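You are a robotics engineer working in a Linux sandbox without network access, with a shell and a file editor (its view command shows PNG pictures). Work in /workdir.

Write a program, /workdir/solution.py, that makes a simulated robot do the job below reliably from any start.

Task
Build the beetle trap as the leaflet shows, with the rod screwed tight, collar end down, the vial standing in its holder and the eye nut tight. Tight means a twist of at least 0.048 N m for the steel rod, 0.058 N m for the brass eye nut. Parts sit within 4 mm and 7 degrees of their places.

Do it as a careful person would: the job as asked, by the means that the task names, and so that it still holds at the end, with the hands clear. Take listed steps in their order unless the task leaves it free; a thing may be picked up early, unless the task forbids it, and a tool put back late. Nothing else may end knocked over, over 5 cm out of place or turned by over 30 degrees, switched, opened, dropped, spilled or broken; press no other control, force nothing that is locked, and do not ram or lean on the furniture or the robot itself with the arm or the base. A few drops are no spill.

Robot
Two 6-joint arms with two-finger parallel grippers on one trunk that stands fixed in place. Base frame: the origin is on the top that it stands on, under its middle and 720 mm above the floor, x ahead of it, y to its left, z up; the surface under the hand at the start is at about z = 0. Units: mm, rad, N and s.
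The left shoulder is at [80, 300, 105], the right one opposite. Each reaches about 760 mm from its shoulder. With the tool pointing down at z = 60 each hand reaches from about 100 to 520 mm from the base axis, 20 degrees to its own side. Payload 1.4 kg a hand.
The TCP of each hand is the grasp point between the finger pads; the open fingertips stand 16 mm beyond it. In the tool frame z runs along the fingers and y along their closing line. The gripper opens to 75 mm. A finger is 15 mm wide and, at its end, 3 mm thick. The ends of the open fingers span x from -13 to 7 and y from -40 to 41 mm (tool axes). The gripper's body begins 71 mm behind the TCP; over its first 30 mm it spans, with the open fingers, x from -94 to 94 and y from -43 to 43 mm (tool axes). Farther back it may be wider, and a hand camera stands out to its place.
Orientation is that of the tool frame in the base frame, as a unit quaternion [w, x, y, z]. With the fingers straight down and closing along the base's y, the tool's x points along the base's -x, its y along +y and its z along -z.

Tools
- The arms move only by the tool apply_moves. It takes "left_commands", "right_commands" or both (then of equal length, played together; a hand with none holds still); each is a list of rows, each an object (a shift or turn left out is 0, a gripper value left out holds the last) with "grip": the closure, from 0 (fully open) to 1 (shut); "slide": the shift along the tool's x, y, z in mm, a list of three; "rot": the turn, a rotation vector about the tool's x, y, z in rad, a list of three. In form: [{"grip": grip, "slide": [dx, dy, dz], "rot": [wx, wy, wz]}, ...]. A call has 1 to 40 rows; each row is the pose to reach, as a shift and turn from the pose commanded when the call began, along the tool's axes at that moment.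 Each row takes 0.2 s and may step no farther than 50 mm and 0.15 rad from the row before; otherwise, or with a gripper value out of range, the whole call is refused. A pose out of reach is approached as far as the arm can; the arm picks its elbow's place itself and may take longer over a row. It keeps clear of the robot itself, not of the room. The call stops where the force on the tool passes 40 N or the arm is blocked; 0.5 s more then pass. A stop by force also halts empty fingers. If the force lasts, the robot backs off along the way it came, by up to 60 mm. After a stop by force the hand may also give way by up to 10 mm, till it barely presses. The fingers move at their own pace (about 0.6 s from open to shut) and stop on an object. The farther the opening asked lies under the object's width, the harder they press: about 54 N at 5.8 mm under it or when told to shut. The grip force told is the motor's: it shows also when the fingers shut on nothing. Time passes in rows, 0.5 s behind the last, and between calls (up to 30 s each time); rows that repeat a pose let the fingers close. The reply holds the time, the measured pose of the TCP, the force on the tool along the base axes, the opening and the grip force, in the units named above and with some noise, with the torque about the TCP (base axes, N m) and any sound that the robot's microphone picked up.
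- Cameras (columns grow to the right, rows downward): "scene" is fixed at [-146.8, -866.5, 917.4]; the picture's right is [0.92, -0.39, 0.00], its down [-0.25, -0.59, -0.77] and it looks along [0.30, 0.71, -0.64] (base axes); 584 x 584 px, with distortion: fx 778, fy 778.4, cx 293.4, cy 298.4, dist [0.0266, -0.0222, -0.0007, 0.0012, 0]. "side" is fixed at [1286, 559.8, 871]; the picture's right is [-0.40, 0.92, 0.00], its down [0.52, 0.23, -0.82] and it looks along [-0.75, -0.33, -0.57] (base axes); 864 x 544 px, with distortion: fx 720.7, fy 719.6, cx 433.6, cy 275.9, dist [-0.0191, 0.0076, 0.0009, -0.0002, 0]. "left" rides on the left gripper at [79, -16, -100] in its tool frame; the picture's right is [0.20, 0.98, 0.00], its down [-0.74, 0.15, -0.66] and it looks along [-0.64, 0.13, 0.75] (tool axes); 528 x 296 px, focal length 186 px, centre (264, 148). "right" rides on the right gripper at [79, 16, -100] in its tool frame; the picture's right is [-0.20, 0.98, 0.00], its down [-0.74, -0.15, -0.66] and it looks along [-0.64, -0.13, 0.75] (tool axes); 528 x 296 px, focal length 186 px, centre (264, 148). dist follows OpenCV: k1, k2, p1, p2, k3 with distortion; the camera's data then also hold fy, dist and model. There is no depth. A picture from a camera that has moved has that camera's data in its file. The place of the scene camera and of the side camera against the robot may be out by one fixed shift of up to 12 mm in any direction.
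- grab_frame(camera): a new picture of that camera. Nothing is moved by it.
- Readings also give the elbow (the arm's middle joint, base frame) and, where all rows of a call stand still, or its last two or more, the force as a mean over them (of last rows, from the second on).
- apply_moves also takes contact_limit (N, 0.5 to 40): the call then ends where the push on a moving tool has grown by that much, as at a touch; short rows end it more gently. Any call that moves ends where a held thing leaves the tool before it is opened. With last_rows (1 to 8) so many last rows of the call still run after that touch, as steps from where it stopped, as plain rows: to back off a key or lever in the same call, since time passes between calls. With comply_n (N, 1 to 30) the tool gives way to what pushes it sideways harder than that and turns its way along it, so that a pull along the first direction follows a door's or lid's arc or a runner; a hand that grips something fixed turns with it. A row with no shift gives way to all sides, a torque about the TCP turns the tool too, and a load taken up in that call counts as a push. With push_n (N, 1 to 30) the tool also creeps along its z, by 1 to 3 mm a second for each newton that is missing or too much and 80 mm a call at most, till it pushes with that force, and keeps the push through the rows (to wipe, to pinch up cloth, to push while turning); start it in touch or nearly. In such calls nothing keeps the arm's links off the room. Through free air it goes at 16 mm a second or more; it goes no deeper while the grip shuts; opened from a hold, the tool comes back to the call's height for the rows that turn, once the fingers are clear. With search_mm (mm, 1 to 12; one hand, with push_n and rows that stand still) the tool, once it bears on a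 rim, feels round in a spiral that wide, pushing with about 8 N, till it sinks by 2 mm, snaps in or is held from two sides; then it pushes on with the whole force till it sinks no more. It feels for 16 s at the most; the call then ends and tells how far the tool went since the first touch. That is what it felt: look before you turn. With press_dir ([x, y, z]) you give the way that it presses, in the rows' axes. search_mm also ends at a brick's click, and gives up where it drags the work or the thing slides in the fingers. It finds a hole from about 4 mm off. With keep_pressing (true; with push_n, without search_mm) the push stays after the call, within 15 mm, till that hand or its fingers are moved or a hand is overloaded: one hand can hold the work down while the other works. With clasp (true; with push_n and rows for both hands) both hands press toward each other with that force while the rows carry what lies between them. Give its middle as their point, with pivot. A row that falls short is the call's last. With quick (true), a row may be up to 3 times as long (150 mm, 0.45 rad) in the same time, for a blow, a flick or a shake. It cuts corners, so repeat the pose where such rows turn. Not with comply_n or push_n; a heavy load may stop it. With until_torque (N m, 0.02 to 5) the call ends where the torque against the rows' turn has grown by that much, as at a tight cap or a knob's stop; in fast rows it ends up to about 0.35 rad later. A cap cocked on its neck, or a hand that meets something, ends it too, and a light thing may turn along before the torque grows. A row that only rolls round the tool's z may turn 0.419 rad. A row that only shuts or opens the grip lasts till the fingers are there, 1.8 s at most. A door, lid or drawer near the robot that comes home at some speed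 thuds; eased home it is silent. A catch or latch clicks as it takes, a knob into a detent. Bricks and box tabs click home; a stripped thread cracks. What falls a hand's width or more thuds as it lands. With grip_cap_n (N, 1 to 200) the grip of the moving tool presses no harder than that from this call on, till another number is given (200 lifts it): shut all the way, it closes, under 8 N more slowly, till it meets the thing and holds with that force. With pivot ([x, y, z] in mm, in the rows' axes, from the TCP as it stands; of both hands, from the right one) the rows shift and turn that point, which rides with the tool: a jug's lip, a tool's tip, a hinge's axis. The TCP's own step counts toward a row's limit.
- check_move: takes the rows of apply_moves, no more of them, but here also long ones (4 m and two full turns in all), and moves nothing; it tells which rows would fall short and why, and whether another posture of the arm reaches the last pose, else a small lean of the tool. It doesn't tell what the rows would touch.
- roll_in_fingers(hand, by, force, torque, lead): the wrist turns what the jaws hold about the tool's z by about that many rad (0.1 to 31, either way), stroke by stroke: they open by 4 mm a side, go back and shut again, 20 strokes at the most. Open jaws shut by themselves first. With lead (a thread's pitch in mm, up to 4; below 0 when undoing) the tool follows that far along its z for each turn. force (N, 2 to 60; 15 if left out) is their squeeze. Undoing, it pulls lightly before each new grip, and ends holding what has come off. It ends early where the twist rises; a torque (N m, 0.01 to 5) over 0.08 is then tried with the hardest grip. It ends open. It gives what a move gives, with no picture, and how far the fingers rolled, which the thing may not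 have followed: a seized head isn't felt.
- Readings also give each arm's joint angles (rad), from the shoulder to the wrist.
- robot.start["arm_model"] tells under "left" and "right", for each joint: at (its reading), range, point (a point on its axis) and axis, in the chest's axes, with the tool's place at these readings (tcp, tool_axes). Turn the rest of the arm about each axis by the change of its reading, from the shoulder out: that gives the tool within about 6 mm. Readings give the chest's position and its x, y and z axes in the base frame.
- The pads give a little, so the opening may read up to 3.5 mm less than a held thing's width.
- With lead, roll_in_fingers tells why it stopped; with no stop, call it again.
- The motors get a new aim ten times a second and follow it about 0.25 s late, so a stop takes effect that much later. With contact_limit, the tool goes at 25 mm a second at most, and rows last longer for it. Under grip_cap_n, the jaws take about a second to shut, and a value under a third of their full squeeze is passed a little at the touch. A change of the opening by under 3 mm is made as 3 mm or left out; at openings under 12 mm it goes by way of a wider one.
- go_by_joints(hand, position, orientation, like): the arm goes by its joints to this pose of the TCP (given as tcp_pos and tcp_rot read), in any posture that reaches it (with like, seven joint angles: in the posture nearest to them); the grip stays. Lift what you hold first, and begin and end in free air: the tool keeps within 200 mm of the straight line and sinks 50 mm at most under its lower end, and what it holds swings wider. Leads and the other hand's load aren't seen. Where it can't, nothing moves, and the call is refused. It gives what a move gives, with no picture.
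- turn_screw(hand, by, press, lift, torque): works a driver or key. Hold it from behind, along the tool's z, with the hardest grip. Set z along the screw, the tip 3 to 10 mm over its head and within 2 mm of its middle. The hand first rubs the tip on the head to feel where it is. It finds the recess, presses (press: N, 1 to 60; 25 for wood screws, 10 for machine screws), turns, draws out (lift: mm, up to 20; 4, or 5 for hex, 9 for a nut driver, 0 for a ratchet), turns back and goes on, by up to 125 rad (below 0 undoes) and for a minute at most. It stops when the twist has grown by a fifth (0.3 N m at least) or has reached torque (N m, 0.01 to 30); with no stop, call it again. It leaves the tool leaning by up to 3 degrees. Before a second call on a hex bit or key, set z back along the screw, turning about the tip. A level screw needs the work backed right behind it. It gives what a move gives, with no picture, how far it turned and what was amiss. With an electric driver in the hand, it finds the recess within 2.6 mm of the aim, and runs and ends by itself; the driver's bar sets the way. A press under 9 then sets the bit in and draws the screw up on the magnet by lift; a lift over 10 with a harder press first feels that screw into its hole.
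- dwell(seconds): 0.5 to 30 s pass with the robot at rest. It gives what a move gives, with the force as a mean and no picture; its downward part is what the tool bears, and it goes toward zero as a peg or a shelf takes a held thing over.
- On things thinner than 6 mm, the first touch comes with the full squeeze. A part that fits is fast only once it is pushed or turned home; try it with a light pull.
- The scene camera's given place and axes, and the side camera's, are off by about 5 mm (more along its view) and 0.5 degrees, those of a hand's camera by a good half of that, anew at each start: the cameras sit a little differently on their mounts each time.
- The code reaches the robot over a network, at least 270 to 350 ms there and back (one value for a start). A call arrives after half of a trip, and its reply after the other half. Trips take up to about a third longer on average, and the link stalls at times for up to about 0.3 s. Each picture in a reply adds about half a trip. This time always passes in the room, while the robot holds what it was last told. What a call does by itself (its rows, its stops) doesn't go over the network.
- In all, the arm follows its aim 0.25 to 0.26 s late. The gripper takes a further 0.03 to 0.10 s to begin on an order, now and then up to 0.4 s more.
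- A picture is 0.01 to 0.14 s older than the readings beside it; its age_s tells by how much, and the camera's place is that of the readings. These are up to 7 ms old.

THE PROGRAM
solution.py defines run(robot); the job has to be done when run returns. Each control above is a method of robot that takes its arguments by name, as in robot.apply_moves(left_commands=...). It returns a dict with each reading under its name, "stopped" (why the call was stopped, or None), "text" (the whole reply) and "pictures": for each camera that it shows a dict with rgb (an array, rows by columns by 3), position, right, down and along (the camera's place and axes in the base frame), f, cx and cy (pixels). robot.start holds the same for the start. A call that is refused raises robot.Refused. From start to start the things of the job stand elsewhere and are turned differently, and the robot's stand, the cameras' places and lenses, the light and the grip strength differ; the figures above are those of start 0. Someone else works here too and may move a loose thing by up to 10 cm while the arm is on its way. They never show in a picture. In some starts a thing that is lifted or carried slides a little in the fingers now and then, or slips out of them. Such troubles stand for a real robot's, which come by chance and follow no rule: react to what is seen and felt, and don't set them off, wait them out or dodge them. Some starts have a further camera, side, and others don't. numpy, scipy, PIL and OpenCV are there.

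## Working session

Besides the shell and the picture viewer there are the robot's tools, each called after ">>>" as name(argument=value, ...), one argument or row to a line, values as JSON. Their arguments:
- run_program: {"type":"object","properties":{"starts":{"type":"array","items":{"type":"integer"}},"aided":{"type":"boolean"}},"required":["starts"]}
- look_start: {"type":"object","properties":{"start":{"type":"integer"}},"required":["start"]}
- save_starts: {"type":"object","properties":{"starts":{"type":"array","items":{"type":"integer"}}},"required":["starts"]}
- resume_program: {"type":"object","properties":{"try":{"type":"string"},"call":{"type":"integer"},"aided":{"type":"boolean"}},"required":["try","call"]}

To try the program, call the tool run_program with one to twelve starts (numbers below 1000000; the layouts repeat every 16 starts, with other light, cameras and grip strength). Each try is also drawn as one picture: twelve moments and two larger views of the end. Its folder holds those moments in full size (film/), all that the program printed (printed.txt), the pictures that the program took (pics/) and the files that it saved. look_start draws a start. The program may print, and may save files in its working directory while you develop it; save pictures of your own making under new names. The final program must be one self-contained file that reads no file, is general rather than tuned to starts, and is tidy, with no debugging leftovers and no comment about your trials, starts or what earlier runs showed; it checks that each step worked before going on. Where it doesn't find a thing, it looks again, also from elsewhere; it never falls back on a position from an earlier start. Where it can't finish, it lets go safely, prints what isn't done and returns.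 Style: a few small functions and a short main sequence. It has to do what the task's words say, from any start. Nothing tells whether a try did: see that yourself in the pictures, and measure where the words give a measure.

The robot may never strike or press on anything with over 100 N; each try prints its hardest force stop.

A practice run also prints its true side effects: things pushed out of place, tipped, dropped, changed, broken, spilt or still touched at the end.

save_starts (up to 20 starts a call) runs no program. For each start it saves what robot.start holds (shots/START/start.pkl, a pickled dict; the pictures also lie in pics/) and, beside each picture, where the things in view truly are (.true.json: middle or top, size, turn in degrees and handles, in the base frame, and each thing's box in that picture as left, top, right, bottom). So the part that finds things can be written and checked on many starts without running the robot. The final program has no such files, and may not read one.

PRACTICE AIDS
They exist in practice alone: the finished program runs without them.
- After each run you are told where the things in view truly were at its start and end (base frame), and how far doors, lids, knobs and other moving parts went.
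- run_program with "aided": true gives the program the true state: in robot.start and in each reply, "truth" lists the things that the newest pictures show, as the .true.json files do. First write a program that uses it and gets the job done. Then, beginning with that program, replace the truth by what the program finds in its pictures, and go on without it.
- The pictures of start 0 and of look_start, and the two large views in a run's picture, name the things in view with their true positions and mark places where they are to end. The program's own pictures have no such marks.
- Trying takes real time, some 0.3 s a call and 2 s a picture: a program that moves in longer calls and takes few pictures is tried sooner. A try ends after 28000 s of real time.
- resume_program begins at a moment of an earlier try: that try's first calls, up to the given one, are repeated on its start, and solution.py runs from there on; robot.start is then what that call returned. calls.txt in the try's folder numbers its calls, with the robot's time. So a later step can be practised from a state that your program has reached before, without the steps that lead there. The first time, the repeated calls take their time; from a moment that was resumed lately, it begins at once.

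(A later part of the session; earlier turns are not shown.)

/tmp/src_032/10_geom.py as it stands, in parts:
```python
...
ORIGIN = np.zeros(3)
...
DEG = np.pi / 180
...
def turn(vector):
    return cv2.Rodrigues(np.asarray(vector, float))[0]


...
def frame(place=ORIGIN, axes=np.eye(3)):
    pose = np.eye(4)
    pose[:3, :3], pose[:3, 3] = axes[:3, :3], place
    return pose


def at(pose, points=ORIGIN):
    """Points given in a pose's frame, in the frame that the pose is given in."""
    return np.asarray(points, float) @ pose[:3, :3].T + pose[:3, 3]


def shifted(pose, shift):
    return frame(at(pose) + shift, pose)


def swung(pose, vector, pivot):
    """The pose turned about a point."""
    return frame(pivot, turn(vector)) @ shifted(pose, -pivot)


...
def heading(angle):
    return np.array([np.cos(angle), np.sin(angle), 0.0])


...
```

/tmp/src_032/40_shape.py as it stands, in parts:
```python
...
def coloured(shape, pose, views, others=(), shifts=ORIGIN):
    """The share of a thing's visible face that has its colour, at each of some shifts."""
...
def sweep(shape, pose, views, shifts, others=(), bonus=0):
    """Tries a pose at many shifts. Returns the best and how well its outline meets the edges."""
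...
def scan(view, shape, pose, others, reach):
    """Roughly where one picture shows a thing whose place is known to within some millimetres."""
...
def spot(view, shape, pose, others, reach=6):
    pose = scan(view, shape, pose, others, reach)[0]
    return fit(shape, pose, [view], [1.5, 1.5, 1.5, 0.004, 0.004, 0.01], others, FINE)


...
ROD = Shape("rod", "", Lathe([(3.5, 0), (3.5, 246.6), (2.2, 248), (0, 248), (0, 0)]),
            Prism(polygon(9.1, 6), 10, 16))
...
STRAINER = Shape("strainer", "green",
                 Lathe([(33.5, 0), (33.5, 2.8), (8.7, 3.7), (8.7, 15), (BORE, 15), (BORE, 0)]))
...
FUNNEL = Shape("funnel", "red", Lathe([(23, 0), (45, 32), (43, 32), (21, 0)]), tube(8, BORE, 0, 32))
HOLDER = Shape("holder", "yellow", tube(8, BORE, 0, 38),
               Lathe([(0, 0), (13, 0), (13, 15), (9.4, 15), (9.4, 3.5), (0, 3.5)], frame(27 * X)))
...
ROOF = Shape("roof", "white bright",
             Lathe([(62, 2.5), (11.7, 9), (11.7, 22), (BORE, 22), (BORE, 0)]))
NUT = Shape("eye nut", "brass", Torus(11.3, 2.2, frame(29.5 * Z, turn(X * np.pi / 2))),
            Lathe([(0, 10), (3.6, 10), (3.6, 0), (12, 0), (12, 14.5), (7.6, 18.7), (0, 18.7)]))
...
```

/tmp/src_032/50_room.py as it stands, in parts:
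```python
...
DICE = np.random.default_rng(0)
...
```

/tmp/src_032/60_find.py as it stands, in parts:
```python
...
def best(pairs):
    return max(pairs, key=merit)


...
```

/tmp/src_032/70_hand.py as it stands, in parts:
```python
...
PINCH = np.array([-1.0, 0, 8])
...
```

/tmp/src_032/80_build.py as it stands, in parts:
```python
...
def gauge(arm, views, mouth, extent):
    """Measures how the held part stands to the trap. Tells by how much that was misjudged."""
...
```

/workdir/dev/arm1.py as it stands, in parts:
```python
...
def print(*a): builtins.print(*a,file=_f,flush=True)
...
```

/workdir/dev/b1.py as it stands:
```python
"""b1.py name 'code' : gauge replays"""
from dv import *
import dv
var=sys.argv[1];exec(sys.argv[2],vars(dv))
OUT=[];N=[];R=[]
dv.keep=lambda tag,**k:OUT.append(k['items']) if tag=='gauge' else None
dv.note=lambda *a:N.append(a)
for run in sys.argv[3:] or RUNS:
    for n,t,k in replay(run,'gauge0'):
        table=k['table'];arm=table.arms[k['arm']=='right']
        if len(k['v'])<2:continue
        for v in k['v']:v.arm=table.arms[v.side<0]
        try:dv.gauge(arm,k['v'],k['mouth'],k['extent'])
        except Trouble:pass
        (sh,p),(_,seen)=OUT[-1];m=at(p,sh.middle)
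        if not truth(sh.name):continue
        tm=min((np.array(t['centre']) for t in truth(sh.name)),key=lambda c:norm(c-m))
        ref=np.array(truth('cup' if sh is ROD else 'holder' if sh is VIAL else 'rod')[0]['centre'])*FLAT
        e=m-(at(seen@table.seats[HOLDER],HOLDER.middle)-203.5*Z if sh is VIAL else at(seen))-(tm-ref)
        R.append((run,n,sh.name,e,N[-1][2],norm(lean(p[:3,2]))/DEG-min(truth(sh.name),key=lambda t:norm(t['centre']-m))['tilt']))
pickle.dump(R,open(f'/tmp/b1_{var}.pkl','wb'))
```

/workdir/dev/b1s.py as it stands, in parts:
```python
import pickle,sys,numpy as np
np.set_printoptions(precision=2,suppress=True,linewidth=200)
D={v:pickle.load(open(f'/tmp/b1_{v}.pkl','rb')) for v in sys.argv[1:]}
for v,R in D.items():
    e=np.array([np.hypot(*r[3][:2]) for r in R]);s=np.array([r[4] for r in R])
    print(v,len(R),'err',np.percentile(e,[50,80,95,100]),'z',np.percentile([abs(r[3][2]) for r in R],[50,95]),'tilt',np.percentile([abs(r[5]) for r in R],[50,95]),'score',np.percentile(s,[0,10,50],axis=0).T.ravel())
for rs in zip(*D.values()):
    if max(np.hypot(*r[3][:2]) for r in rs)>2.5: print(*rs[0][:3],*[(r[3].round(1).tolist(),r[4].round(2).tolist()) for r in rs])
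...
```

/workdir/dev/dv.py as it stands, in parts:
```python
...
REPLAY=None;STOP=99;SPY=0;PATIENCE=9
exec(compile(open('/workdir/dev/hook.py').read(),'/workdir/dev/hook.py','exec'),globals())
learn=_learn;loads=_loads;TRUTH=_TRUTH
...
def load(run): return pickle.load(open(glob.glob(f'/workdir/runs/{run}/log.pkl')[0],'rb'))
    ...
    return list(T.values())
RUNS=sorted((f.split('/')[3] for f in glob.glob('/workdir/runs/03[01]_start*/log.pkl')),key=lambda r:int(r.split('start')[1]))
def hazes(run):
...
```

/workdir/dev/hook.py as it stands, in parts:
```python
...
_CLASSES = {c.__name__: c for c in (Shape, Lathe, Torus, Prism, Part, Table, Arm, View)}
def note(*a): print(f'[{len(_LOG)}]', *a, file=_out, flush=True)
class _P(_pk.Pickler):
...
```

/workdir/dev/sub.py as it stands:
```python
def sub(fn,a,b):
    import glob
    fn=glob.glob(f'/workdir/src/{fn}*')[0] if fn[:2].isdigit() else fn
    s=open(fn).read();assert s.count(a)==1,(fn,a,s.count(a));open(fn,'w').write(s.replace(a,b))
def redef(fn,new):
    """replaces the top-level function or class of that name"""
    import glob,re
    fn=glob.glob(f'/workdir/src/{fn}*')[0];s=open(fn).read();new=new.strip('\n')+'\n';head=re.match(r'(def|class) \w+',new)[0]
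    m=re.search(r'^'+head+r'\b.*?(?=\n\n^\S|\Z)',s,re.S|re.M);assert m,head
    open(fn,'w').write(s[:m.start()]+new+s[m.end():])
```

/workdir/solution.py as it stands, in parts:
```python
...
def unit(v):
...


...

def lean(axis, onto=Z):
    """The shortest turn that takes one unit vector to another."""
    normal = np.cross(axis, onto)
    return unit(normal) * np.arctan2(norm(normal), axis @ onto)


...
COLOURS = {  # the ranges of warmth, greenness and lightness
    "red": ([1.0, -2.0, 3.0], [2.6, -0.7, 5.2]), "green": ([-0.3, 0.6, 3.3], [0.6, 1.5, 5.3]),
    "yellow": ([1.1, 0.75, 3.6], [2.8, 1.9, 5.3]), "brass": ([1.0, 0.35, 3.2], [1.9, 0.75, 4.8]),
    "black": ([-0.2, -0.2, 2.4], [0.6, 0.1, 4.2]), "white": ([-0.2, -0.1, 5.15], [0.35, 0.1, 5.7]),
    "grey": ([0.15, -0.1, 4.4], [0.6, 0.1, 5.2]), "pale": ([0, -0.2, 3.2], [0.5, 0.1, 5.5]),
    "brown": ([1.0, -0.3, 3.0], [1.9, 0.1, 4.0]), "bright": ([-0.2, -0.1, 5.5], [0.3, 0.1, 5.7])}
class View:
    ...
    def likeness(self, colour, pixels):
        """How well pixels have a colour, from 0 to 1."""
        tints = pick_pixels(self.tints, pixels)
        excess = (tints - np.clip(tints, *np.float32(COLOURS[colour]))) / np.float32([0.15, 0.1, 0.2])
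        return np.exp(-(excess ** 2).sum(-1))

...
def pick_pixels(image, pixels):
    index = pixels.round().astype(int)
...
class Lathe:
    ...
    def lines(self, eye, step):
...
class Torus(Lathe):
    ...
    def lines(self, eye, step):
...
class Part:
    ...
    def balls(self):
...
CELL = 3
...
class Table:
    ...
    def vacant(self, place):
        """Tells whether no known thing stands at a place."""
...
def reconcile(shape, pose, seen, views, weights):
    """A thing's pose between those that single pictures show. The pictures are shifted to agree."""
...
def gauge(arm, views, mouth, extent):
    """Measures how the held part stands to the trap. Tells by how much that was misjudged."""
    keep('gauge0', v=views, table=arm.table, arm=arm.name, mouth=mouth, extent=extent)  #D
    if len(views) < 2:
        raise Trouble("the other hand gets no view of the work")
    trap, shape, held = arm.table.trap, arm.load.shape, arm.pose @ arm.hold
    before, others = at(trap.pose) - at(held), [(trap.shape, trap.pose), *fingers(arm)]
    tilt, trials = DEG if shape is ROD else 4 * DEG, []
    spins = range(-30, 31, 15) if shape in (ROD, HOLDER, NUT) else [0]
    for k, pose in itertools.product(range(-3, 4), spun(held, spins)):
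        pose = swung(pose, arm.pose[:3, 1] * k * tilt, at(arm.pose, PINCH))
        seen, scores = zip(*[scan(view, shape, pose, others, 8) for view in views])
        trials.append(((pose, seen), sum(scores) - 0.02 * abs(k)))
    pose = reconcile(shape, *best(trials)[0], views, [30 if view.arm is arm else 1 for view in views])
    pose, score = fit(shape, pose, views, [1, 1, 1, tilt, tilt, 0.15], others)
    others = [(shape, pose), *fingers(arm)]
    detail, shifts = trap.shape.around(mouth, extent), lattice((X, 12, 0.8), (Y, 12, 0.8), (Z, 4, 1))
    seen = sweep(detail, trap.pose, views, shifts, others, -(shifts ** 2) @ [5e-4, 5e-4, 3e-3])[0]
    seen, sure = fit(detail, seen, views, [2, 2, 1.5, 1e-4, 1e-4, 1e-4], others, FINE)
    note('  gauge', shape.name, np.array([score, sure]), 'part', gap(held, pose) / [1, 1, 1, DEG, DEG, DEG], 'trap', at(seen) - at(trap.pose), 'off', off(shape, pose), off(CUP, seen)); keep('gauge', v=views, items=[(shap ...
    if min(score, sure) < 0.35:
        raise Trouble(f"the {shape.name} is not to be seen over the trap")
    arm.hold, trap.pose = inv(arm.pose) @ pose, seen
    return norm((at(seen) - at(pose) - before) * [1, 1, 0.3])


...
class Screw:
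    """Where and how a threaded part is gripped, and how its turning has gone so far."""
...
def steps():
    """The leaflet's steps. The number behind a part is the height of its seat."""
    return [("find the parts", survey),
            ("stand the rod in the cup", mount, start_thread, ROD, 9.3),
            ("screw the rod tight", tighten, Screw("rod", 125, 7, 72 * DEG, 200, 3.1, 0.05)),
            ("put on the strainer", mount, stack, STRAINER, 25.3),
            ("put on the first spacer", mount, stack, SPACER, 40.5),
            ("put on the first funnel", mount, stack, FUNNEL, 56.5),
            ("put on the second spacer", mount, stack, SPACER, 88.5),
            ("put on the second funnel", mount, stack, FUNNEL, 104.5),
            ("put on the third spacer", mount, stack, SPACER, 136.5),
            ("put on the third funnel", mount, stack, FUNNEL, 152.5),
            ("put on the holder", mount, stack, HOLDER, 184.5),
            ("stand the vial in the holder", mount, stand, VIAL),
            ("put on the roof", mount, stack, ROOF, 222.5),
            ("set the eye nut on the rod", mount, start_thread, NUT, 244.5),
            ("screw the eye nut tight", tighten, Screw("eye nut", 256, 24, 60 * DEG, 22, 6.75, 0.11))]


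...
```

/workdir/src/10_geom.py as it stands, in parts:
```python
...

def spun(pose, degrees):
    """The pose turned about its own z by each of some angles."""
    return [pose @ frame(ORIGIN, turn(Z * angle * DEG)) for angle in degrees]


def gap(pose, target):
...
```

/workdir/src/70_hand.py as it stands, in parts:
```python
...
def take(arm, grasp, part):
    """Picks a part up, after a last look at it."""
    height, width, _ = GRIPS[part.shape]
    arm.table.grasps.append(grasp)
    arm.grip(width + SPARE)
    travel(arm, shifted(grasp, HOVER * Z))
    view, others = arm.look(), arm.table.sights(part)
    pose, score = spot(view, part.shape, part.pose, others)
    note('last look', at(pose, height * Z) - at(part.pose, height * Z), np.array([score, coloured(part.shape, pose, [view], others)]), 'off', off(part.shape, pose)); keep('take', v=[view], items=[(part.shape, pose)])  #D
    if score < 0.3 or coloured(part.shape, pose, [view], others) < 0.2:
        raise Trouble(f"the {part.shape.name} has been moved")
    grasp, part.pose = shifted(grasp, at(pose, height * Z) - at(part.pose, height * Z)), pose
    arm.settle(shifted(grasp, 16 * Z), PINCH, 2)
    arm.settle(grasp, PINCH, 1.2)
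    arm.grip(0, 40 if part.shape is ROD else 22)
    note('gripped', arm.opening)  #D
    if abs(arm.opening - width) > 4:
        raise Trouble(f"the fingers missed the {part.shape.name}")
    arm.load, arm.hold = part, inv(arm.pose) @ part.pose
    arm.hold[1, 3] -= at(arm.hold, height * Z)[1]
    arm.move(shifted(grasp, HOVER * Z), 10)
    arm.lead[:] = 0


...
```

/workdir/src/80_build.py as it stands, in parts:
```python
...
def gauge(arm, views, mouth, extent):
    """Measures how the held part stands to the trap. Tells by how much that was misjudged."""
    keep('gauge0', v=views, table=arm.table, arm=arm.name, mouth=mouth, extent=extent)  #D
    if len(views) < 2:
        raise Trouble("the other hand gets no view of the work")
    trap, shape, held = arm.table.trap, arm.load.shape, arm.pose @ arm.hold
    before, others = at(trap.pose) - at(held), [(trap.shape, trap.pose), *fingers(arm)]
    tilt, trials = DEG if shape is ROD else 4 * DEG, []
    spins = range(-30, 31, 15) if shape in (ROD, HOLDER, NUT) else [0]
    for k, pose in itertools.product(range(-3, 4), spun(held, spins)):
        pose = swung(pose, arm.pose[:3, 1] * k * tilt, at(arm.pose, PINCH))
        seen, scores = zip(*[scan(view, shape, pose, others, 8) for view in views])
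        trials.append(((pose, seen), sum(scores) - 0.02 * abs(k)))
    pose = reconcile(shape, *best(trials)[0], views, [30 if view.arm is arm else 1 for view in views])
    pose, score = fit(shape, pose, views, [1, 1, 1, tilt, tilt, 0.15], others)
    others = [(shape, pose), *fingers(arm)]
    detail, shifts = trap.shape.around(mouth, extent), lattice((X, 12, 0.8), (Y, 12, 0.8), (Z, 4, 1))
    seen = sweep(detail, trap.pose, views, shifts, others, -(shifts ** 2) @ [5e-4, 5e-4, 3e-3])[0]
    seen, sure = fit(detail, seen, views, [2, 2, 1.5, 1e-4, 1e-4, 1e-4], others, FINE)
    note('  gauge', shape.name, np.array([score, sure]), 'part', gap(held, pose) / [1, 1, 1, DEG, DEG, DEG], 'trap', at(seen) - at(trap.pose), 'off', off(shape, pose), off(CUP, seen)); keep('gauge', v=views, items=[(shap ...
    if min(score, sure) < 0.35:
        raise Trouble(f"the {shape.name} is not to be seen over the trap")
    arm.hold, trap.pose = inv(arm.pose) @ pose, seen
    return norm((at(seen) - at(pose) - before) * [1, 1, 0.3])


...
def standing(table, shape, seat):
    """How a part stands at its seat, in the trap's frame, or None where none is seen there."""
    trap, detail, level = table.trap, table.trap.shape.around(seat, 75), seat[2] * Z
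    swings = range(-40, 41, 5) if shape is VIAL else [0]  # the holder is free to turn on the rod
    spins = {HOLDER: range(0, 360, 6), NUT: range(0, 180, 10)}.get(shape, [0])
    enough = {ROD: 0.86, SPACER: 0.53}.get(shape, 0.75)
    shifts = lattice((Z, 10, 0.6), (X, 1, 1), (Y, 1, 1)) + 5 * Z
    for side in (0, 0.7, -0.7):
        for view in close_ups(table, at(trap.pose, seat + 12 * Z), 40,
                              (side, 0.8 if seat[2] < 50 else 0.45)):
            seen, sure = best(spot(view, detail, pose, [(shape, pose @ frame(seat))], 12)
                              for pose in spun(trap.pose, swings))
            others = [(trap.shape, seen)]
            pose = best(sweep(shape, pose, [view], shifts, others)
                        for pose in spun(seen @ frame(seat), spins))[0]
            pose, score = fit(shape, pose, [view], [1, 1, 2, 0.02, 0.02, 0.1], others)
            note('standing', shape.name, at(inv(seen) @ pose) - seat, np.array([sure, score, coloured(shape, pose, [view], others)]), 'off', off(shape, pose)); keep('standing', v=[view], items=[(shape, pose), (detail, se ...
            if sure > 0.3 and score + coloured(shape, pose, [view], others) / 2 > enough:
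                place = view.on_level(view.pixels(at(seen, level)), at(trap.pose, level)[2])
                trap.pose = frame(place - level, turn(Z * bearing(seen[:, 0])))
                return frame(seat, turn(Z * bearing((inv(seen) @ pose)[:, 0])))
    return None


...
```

View /workdir/runs/032_start48/film.png

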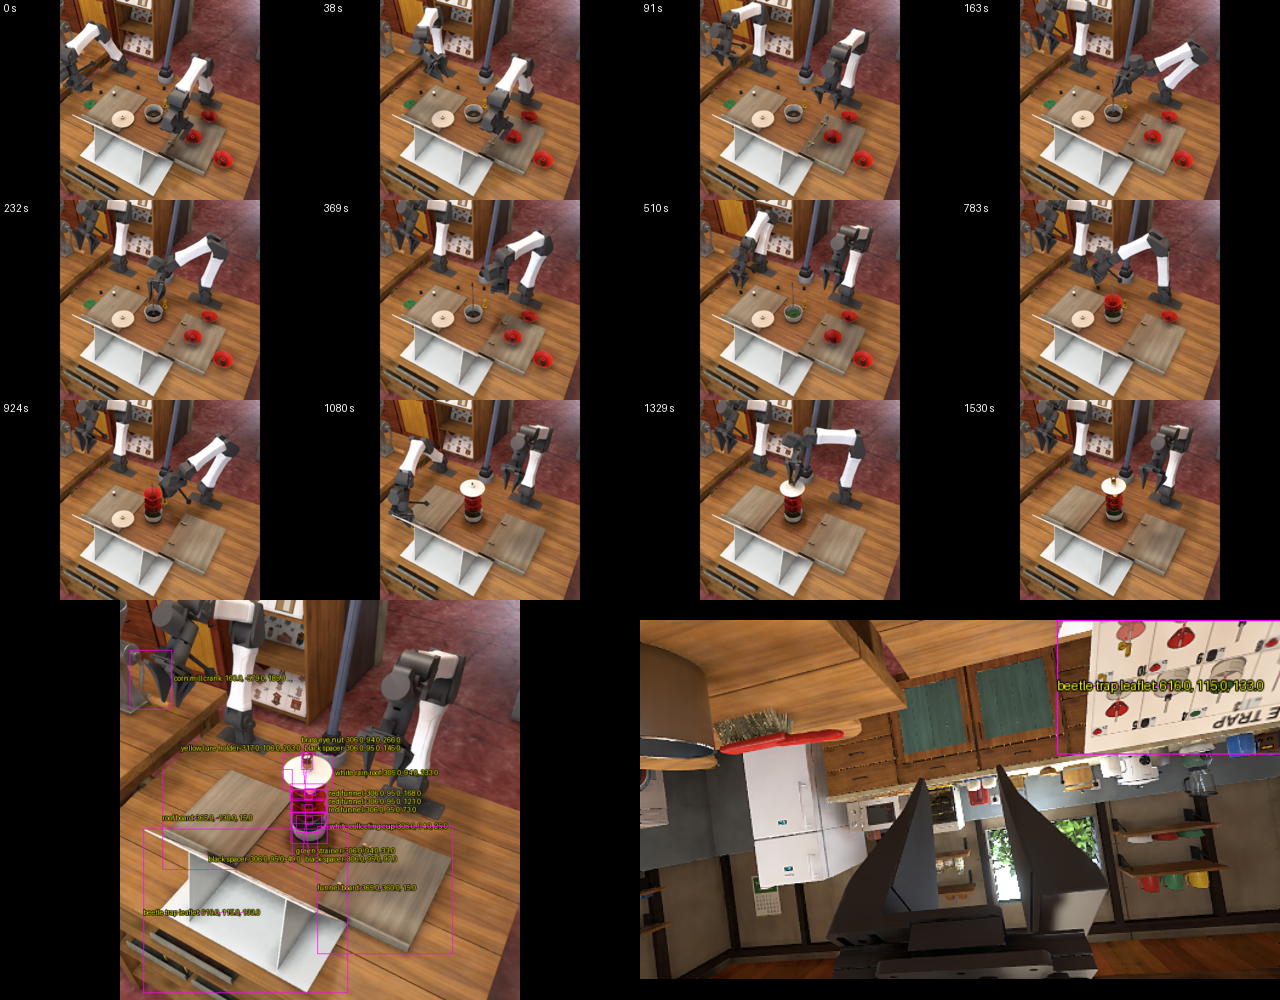

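```bash
cd /workdir; ./py - <<'E'
from sub import *
sub('70','''    if score < 0.3 or coloured(part.shape, pose, [view], others) < 0.2:''','''    if score + min(coloured(part.shape, pose, [view], others), 0.4) / 2 < 0.5:''')
sub('80','''    spins = range(-30, 31, 15) if shape in (ROD, HOLDER, NUT) else [0]
    for k, pose in itertools.product(range(-3, 4), spun(held, spins)):
        pose = swung(pose, arm.pose[:3, 1] * k * tilt, at(arm.pose, PINCH))
        seen, scores = zip(*[scan(view, shape, pose, others, 8) for view in views])
        trials.append(((pose, seen), sum(scores) - 0.02 * abs(k)))
''','''    spins = range(-30, 31, 15) if shape in (ROD, HOLDER, NUT) else [0]
    for k, spin in itertools.product(range(-3, 4), spins):
        pose = swung(spun(held, spin), arm.pose[:3, 1] * k * tilt, at(arm.pose, PINCH))
        seen, scores = zip(*[scan(view, shape, pose, others, 8) for view in views])
        trials.append(((pose, seen), sum(scores) - abs(k) / 50 - abs(spin) / 400))
''')
redef('10','''
def spun(pose, degrees):
    """The pose turned about its own z."""
    return pose @ frame(ORIGIN, turn(Z * degrees * DEG))
''')
sub('80','''            seen, sure = best(spot(view, detail, pose, [(shape, pose @ frame(seat))], 12)
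                              for pose in spun(trap.pose, swings))
''','''            poses = [spun(trap.pose, swing) for swing in swings]
            seen, sure = best(spot(view, detail, pose, [(shape, pose @ frame(seat))], 12)
                              for pose in poses)
''')
sub('80','''            pose = best(sweep(shape, pose, [view], shifts, others)
                        for pose in spun(seen @ frame(seat), spins))[0]
''','''            pose = best(sweep(shape, spun(seen @ frame(seat), spin), [view], shifts, others)
                        for spin in spins)[0]
''')
sub('/workdir/dev/dv.py',"runs/03[01]_start*/log.pkl","runs/'+os.environ.get('R','032')+'_start*/log.pkl")
E
cat > dev/b8.py <<'E'
from dv import *
import dv,re
N=[];dv.note=lambda *a:N.append(a);R={}
for run in RUNS:
    seen=set()
    for n,t,b in load(run)[2]:
        if t!='gauge0':continue
        k=loads(b);sh=k['table'].arms[k['arm']=='right'].load.shape
        if sh in seen or sh not in(ROD,STRAINER,FUNNEL,ROOF):continue
        seen.add(sh)
        for d in (0,20,40,70):
            k=loads(b);table=k['table'];arm=table.arms[k['arm']=='right']
            for v in k['v']:v.arm=table.arms[v.side<0]
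            table.trap.pose=shifted(table.trap.pose,d*heading(DICE.uniform(0,7)))
            try:gauge(arm,k['v'],k['mouth'],k['extent'])
            except Trouble:pass
            R.setdefault((sh.name,d),[]).append(N[-1][2][1])
for k in sorted(R):print(k,np.percentile(R[k],[0,50,100]))
S={}
for run in RUNS:
    for l in open(f'runs/{run}/out.txt'):
        if '=====' in l:st=int(l.split()[2])
        if 'sunk' in l and st in(1,11,13):S.setdefault(st,[]).append(float(l.split('[')[2].strip(' ]\n').split()[2]))
for k in S:print(k,np.sort(S[k]).round(1))
E
./py dev/b8.py & ./py dev/b1.py c pass; wait; ./py dev/b1s.py c
```

```text
('funnel', 0) [0.63 0.73 0.79]
('funnel', 20) [0.43 0.47 0.6 ]
('funnel', 40) [0.24 0.39 0.48]
('funnel', 70) [0.   0.38 0.5 ]
('rod', 0) [0.48 0.53 0.63]
('rod', 20) [0.2  0.28 0.36]
('rod', 40) [0.12 0.15 0.21]
('rod', 70) [0.1  0.14 0.17]
('roof', 0) [0.51 0.61 0.63]
('roof', 20) [0.29 0.38 0.5 ]
('roof', 40) [0.21 0.29 0.44]
('roof', 70) [0.18 0.3  0.52]
('strainer', 0) [0.62 0.71 0.84]
('strainer', 20) [0.4  0.49 0.61]
('strainer', 40) [0.22 0.39 0.5 ]
('strainer', 70) [0.23 0.37 0.44]
1 [-7.4 -7.3 -6.7 -6.5 -6.5 -6.2 -6.1 -6.1 -6.  -5.9 -5.8 -5. ]
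11 [-11.2 -11.1 -11.  -10.9 -10.9 -10.8 -10.8 -10.8 -10.5 -10.4 -10.3 -10.2]
13 [-5.5 -5.5 -5.2 -5.2 -5.2 -4.8 -4.7 -4.4 -4.4 -4.3 -4.2 -4.2]
c 307 err [1.   1.64 2.43 4.59] z [0.94 2.64] tilt [0.42 2.7 ] score [0.47 0.59 0.65 0.39 0.56 0.69]
032_start1 211 strainer ([-3.9, 1.7, 0.9], [0.66, 0.84])
032_start6 577 vial ([-2.9, 0.6, 0.5], [0.59, 0.58])
032_start10 471 holder ([4.6, 0.1, -3.4], [0.65, 0.63])
032_start10 576 eye nut ([1.1, -2.8, 3.6], [0.47, 0.52])
032_start10 582 eye nut ([2.1, -3.4, 0.1], [0.59, 0.59])
032_start10 588 eye nut ([3.4, -2.0, -0.6], [0.72, 0.51])
032_start18 199 strainer ([-2.5, -1.1, 0.4], [0.65, 0.69])
032_start18 362 funnel ([-2.8, -1.1, -3.3], [0.63, 0.71])
032_start35 396 funnel ([-2.6, 0.8, 1.3], [0.66, 0.67])
032_start37 225 strainer ([-2.2, 1.2, 1.8], [0.64, 0.76])
032_start41 558 eye nut ([1.1, -2.9, -0.5], [0.65, 0.62])
032_start48 197 strainer ([-2.5, -1.9, 1.1], [0.71, 0.75])
032_start48 204 strainer ([-2.7, -0.3, 0.9], [0.63, 0.73])
032_start48 223 strainer ([-3.0, -1.0, 1.0], [0.63, 0.75])
rod [0.94 1.62 1.78] [0.54 0.39]
strainer [1.92 2.74 4.21] [0.56 0.62]
spacer [0.77 1.35 1.67] [0.54 0.6 ]
funnel [1.04 2.04 3.  ] [0.53 0.59]
holder [0.82 1.82 4.59] [0.6  0.62]
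vial [0.69 1.6  2.94] [0.56 0.56]
roof [1.05 2.03 2.23] [0.58 0.51]
eye nut [1.55 3.06 3.97] [0.47 0.51]
```

```bash
cd /workdir; ./py - <<'E'
from sub import *
sub('80','    if min(score, sure) < 0.35:','    if score < 0.35 or sure < (0.36 if shape is ROD else 0.45):')
E
cat > final <<'E'
#!/usr/bin/env python3
"""Builds the finished solution.py from src, without the development lines."""
import glob,re,ast,builtins
parts=[''.join(l for l in open(f) if not l.rstrip().endswith('#D')).strip('\n') for f in sorted(glob.glob('/workdir/src/*.py'))]
s='\n\n\n'.join(parts)+'\n';open('/workdir/solution.py','w').write(s)
T=ast.parse(s);N=[n for n in ast.walk(T)]
used={n.id for n in N if isinstance(n,ast.Name) and isinstance(n.ctx,ast.Load)};attrs={n.attr for n in N if isinstance(n,ast.Attribute) and isinstance(n.ctx,ast.Load)}
made={n.id for n in N if isinstance(n,ast.Name) and isinstance(n.ctx,ast.Store)}|{n.name for n in N if isinstance(n,(ast.FunctionDef,ast.ClassDef,ast.ExceptHandler))}|{n.arg for n in N if isinstance(n,ast.arg)}|{n.asname or n.name for n in N if isinstance(n,ast.alias)}
stored={n.attr for n in N if isinstance(n,ast.Attribute) and isinstance(n.ctx,ast.Store)}
print('lines',s.count('\n'),'undefined',used-made-set(dir(builtins)),'unused',(made|stored)-used-attrs,'long',[i for i,l in enumerate(s.split('\n'),1) if len(l)>101])
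print('longest',sorted(((n.end_lineno-n.lineno+1,n.name) for n in N if isinstance(n,ast.FunctionDef)),reverse=True)[:6])
E
chmod +x final; ./final; grep -n "^ *#\|  # " solution.py | grep -v -- "----"
```

```text
lines 1823 undefined set() unused {None, 'lean', 'run', '_'} long [385, 1095, 1161, 1372, 1540, 1777]
longest [(27, 'fit'), (27, 'calibrate'), (26, 'stroke'), (25, 'vantage'), (24, 'landmark_equations'), (23, 'route')]
334:COLOURS = {  # the ranges of warmth, greenness and lightness
557:FINE = (1.5, 1, 0.7, 0.7)  # how many pixels off an edge may lie, round by round
759:    if shape in (STRAINER, SPACER, NUT):  # their edges alone are easily mistaken
1029:PATCHES = {  # the radius of the patch of a thing's colour, and the heights that it may be at
1150:    score -= max(coloured(shape, pose, views, others) - 0.6, 0) / 2  # colour alone proves nothing
1215:SURVEY = [  # the left hand's bearing, reach, height, yaw, pitch, roll and opening
1323:GRIPS = {  # where along its axis a part is pinched, its width there, and the hand's best pitch
1618:    swings = range(-40, 41, 5) if shape is VIAL else [0]  # the holder is free to turn on the rod
```

```bash
cd /workdir; awk 'length>101{print NR": "$0}' solution.py
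```

```text
385:         excess = (tints - np.clip(tints, *np.float32(COLOURS[colour]))) / np.float32([0.15, 0.1, 0.2])
1095:     peaks = (contrast == ndimage.maximum_filter(contrast, 2 * radius // CELL + 1)) & (contrast > 0.08)
1161:             if table.vacant(middle) and all(norm(middle - at(p, shape.middle)) > 18 for p, _ in found):
1372:     room.balls = np.r_[room.balls, part.balls[norm(part.shape.balls[:, :3] - height * Z, axis=1) > 36]]
1540:     pose = reconcile(shape, *best(trials)[0], views, [30 if view.arm is arm else 1 for view in views])
1777:             ("screw the eye nut tight", tighten, Screw("eye nut", 256, 24, 60 * DEG, 22, 6.75, 0.11))]
```

```bash
cd /workdir; ./py - <<'E'
from sub import *
L='''def lean(axis, onto=Z):
    """The shortest turn that takes one unit vector to another."""
    normal = np.cross(axis, onto)
    return unit(normal) * np.arctan2(norm(normal), axis @ onto)
'''
sub('10',L+'\n\n','')
sub('/workdir/dev/hook.py','def note(*a)',L+'def note(*a)')
sub('30','''        tints = pick_pixels(self.tints, pixels)
        excess = (tints - np.clip(tints, *np.float32(COLOURS[colour]))) / np.float32([0.15, 0.1, 0.2])
''','''        tints, (low, high) = pick_pixels(self.tints, pixels), np.float32(COLOURS[colour])
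        excess = (tints - np.clip(tints, low, high)) / np.float32([0.15, 0.1, 0.2])
''')
sub('60','''    peaks = (contrast == ndimage.maximum_filter(contrast, 2 * radius // CELL + 1)) & (contrast > 0.08)
''','''    peaks = contrast >= ndimage.maximum_filter(contrast, 2 * radius // CELL + 1).clip(0.08)
''')
sub('60','''            if table.vacant(middle) and all(norm(middle - at(p, shape.middle)) > 18 for p, _ in found):
''','''            new = all(norm(middle - at(other, shape.middle)) > 18 for other, _ in found)
            if new and table.vacant(middle):
''')
sub('70','''    room.balls = np.r_[room.balls, part.balls[norm(part.shape.balls[:, :3] - height * Z, axis=1) > 36]]
''','''    off_the_grip = norm(part.shape.balls[:, :3] - height * Z, axis=1) > 36
    room.balls = np.r_[room.balls, part.balls[off_the_grip]]
''')
sub('80','''    pose = reconcile(shape, *best(trials)[0], views, [30 if view.arm is arm else 1 for view in views])
''','''    weights = [30 if view.arm is arm else 1 for view in views]
    pose = reconcile(shape, *best(trials)[0], views, weights)
''')
sub('90','''    return [("find the parts", survey),''','''    rod = Screw("rod", height=125, width=7, pitch=72 * DEG, squeeze=200,
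                turns_left=3.1, tight_twist=0.05)
    nut = Screw("eye nut", height=256, width=24, pitch=60 * DEG, squeeze=22,
                turns_left=6.75, tight_twist=0.11)
    return [("find the parts", survey),''')
sub('90','Screw("rod", 125, 7, 72 * DEG, 200, 3.1, 0.05)','rod')
sub('90','Screw("eye nut", 256, 24, 60 * DEG, 22, 6.75, 0.11)','nut')
E
./final && cp solution.py /workdir/dev/final_a.py; rm -rf /tmp/src_a; cp -r src /tmp/src_a
```

```text
lines 1824 undefined set() unused {None, '_', 'run'} long []
longest [(27, 'fit'), (27, 'calibrate'), (26, 'stroke'), (25, 'vantage'), (24, 'landmark_equations'), (23, 'route')]
```

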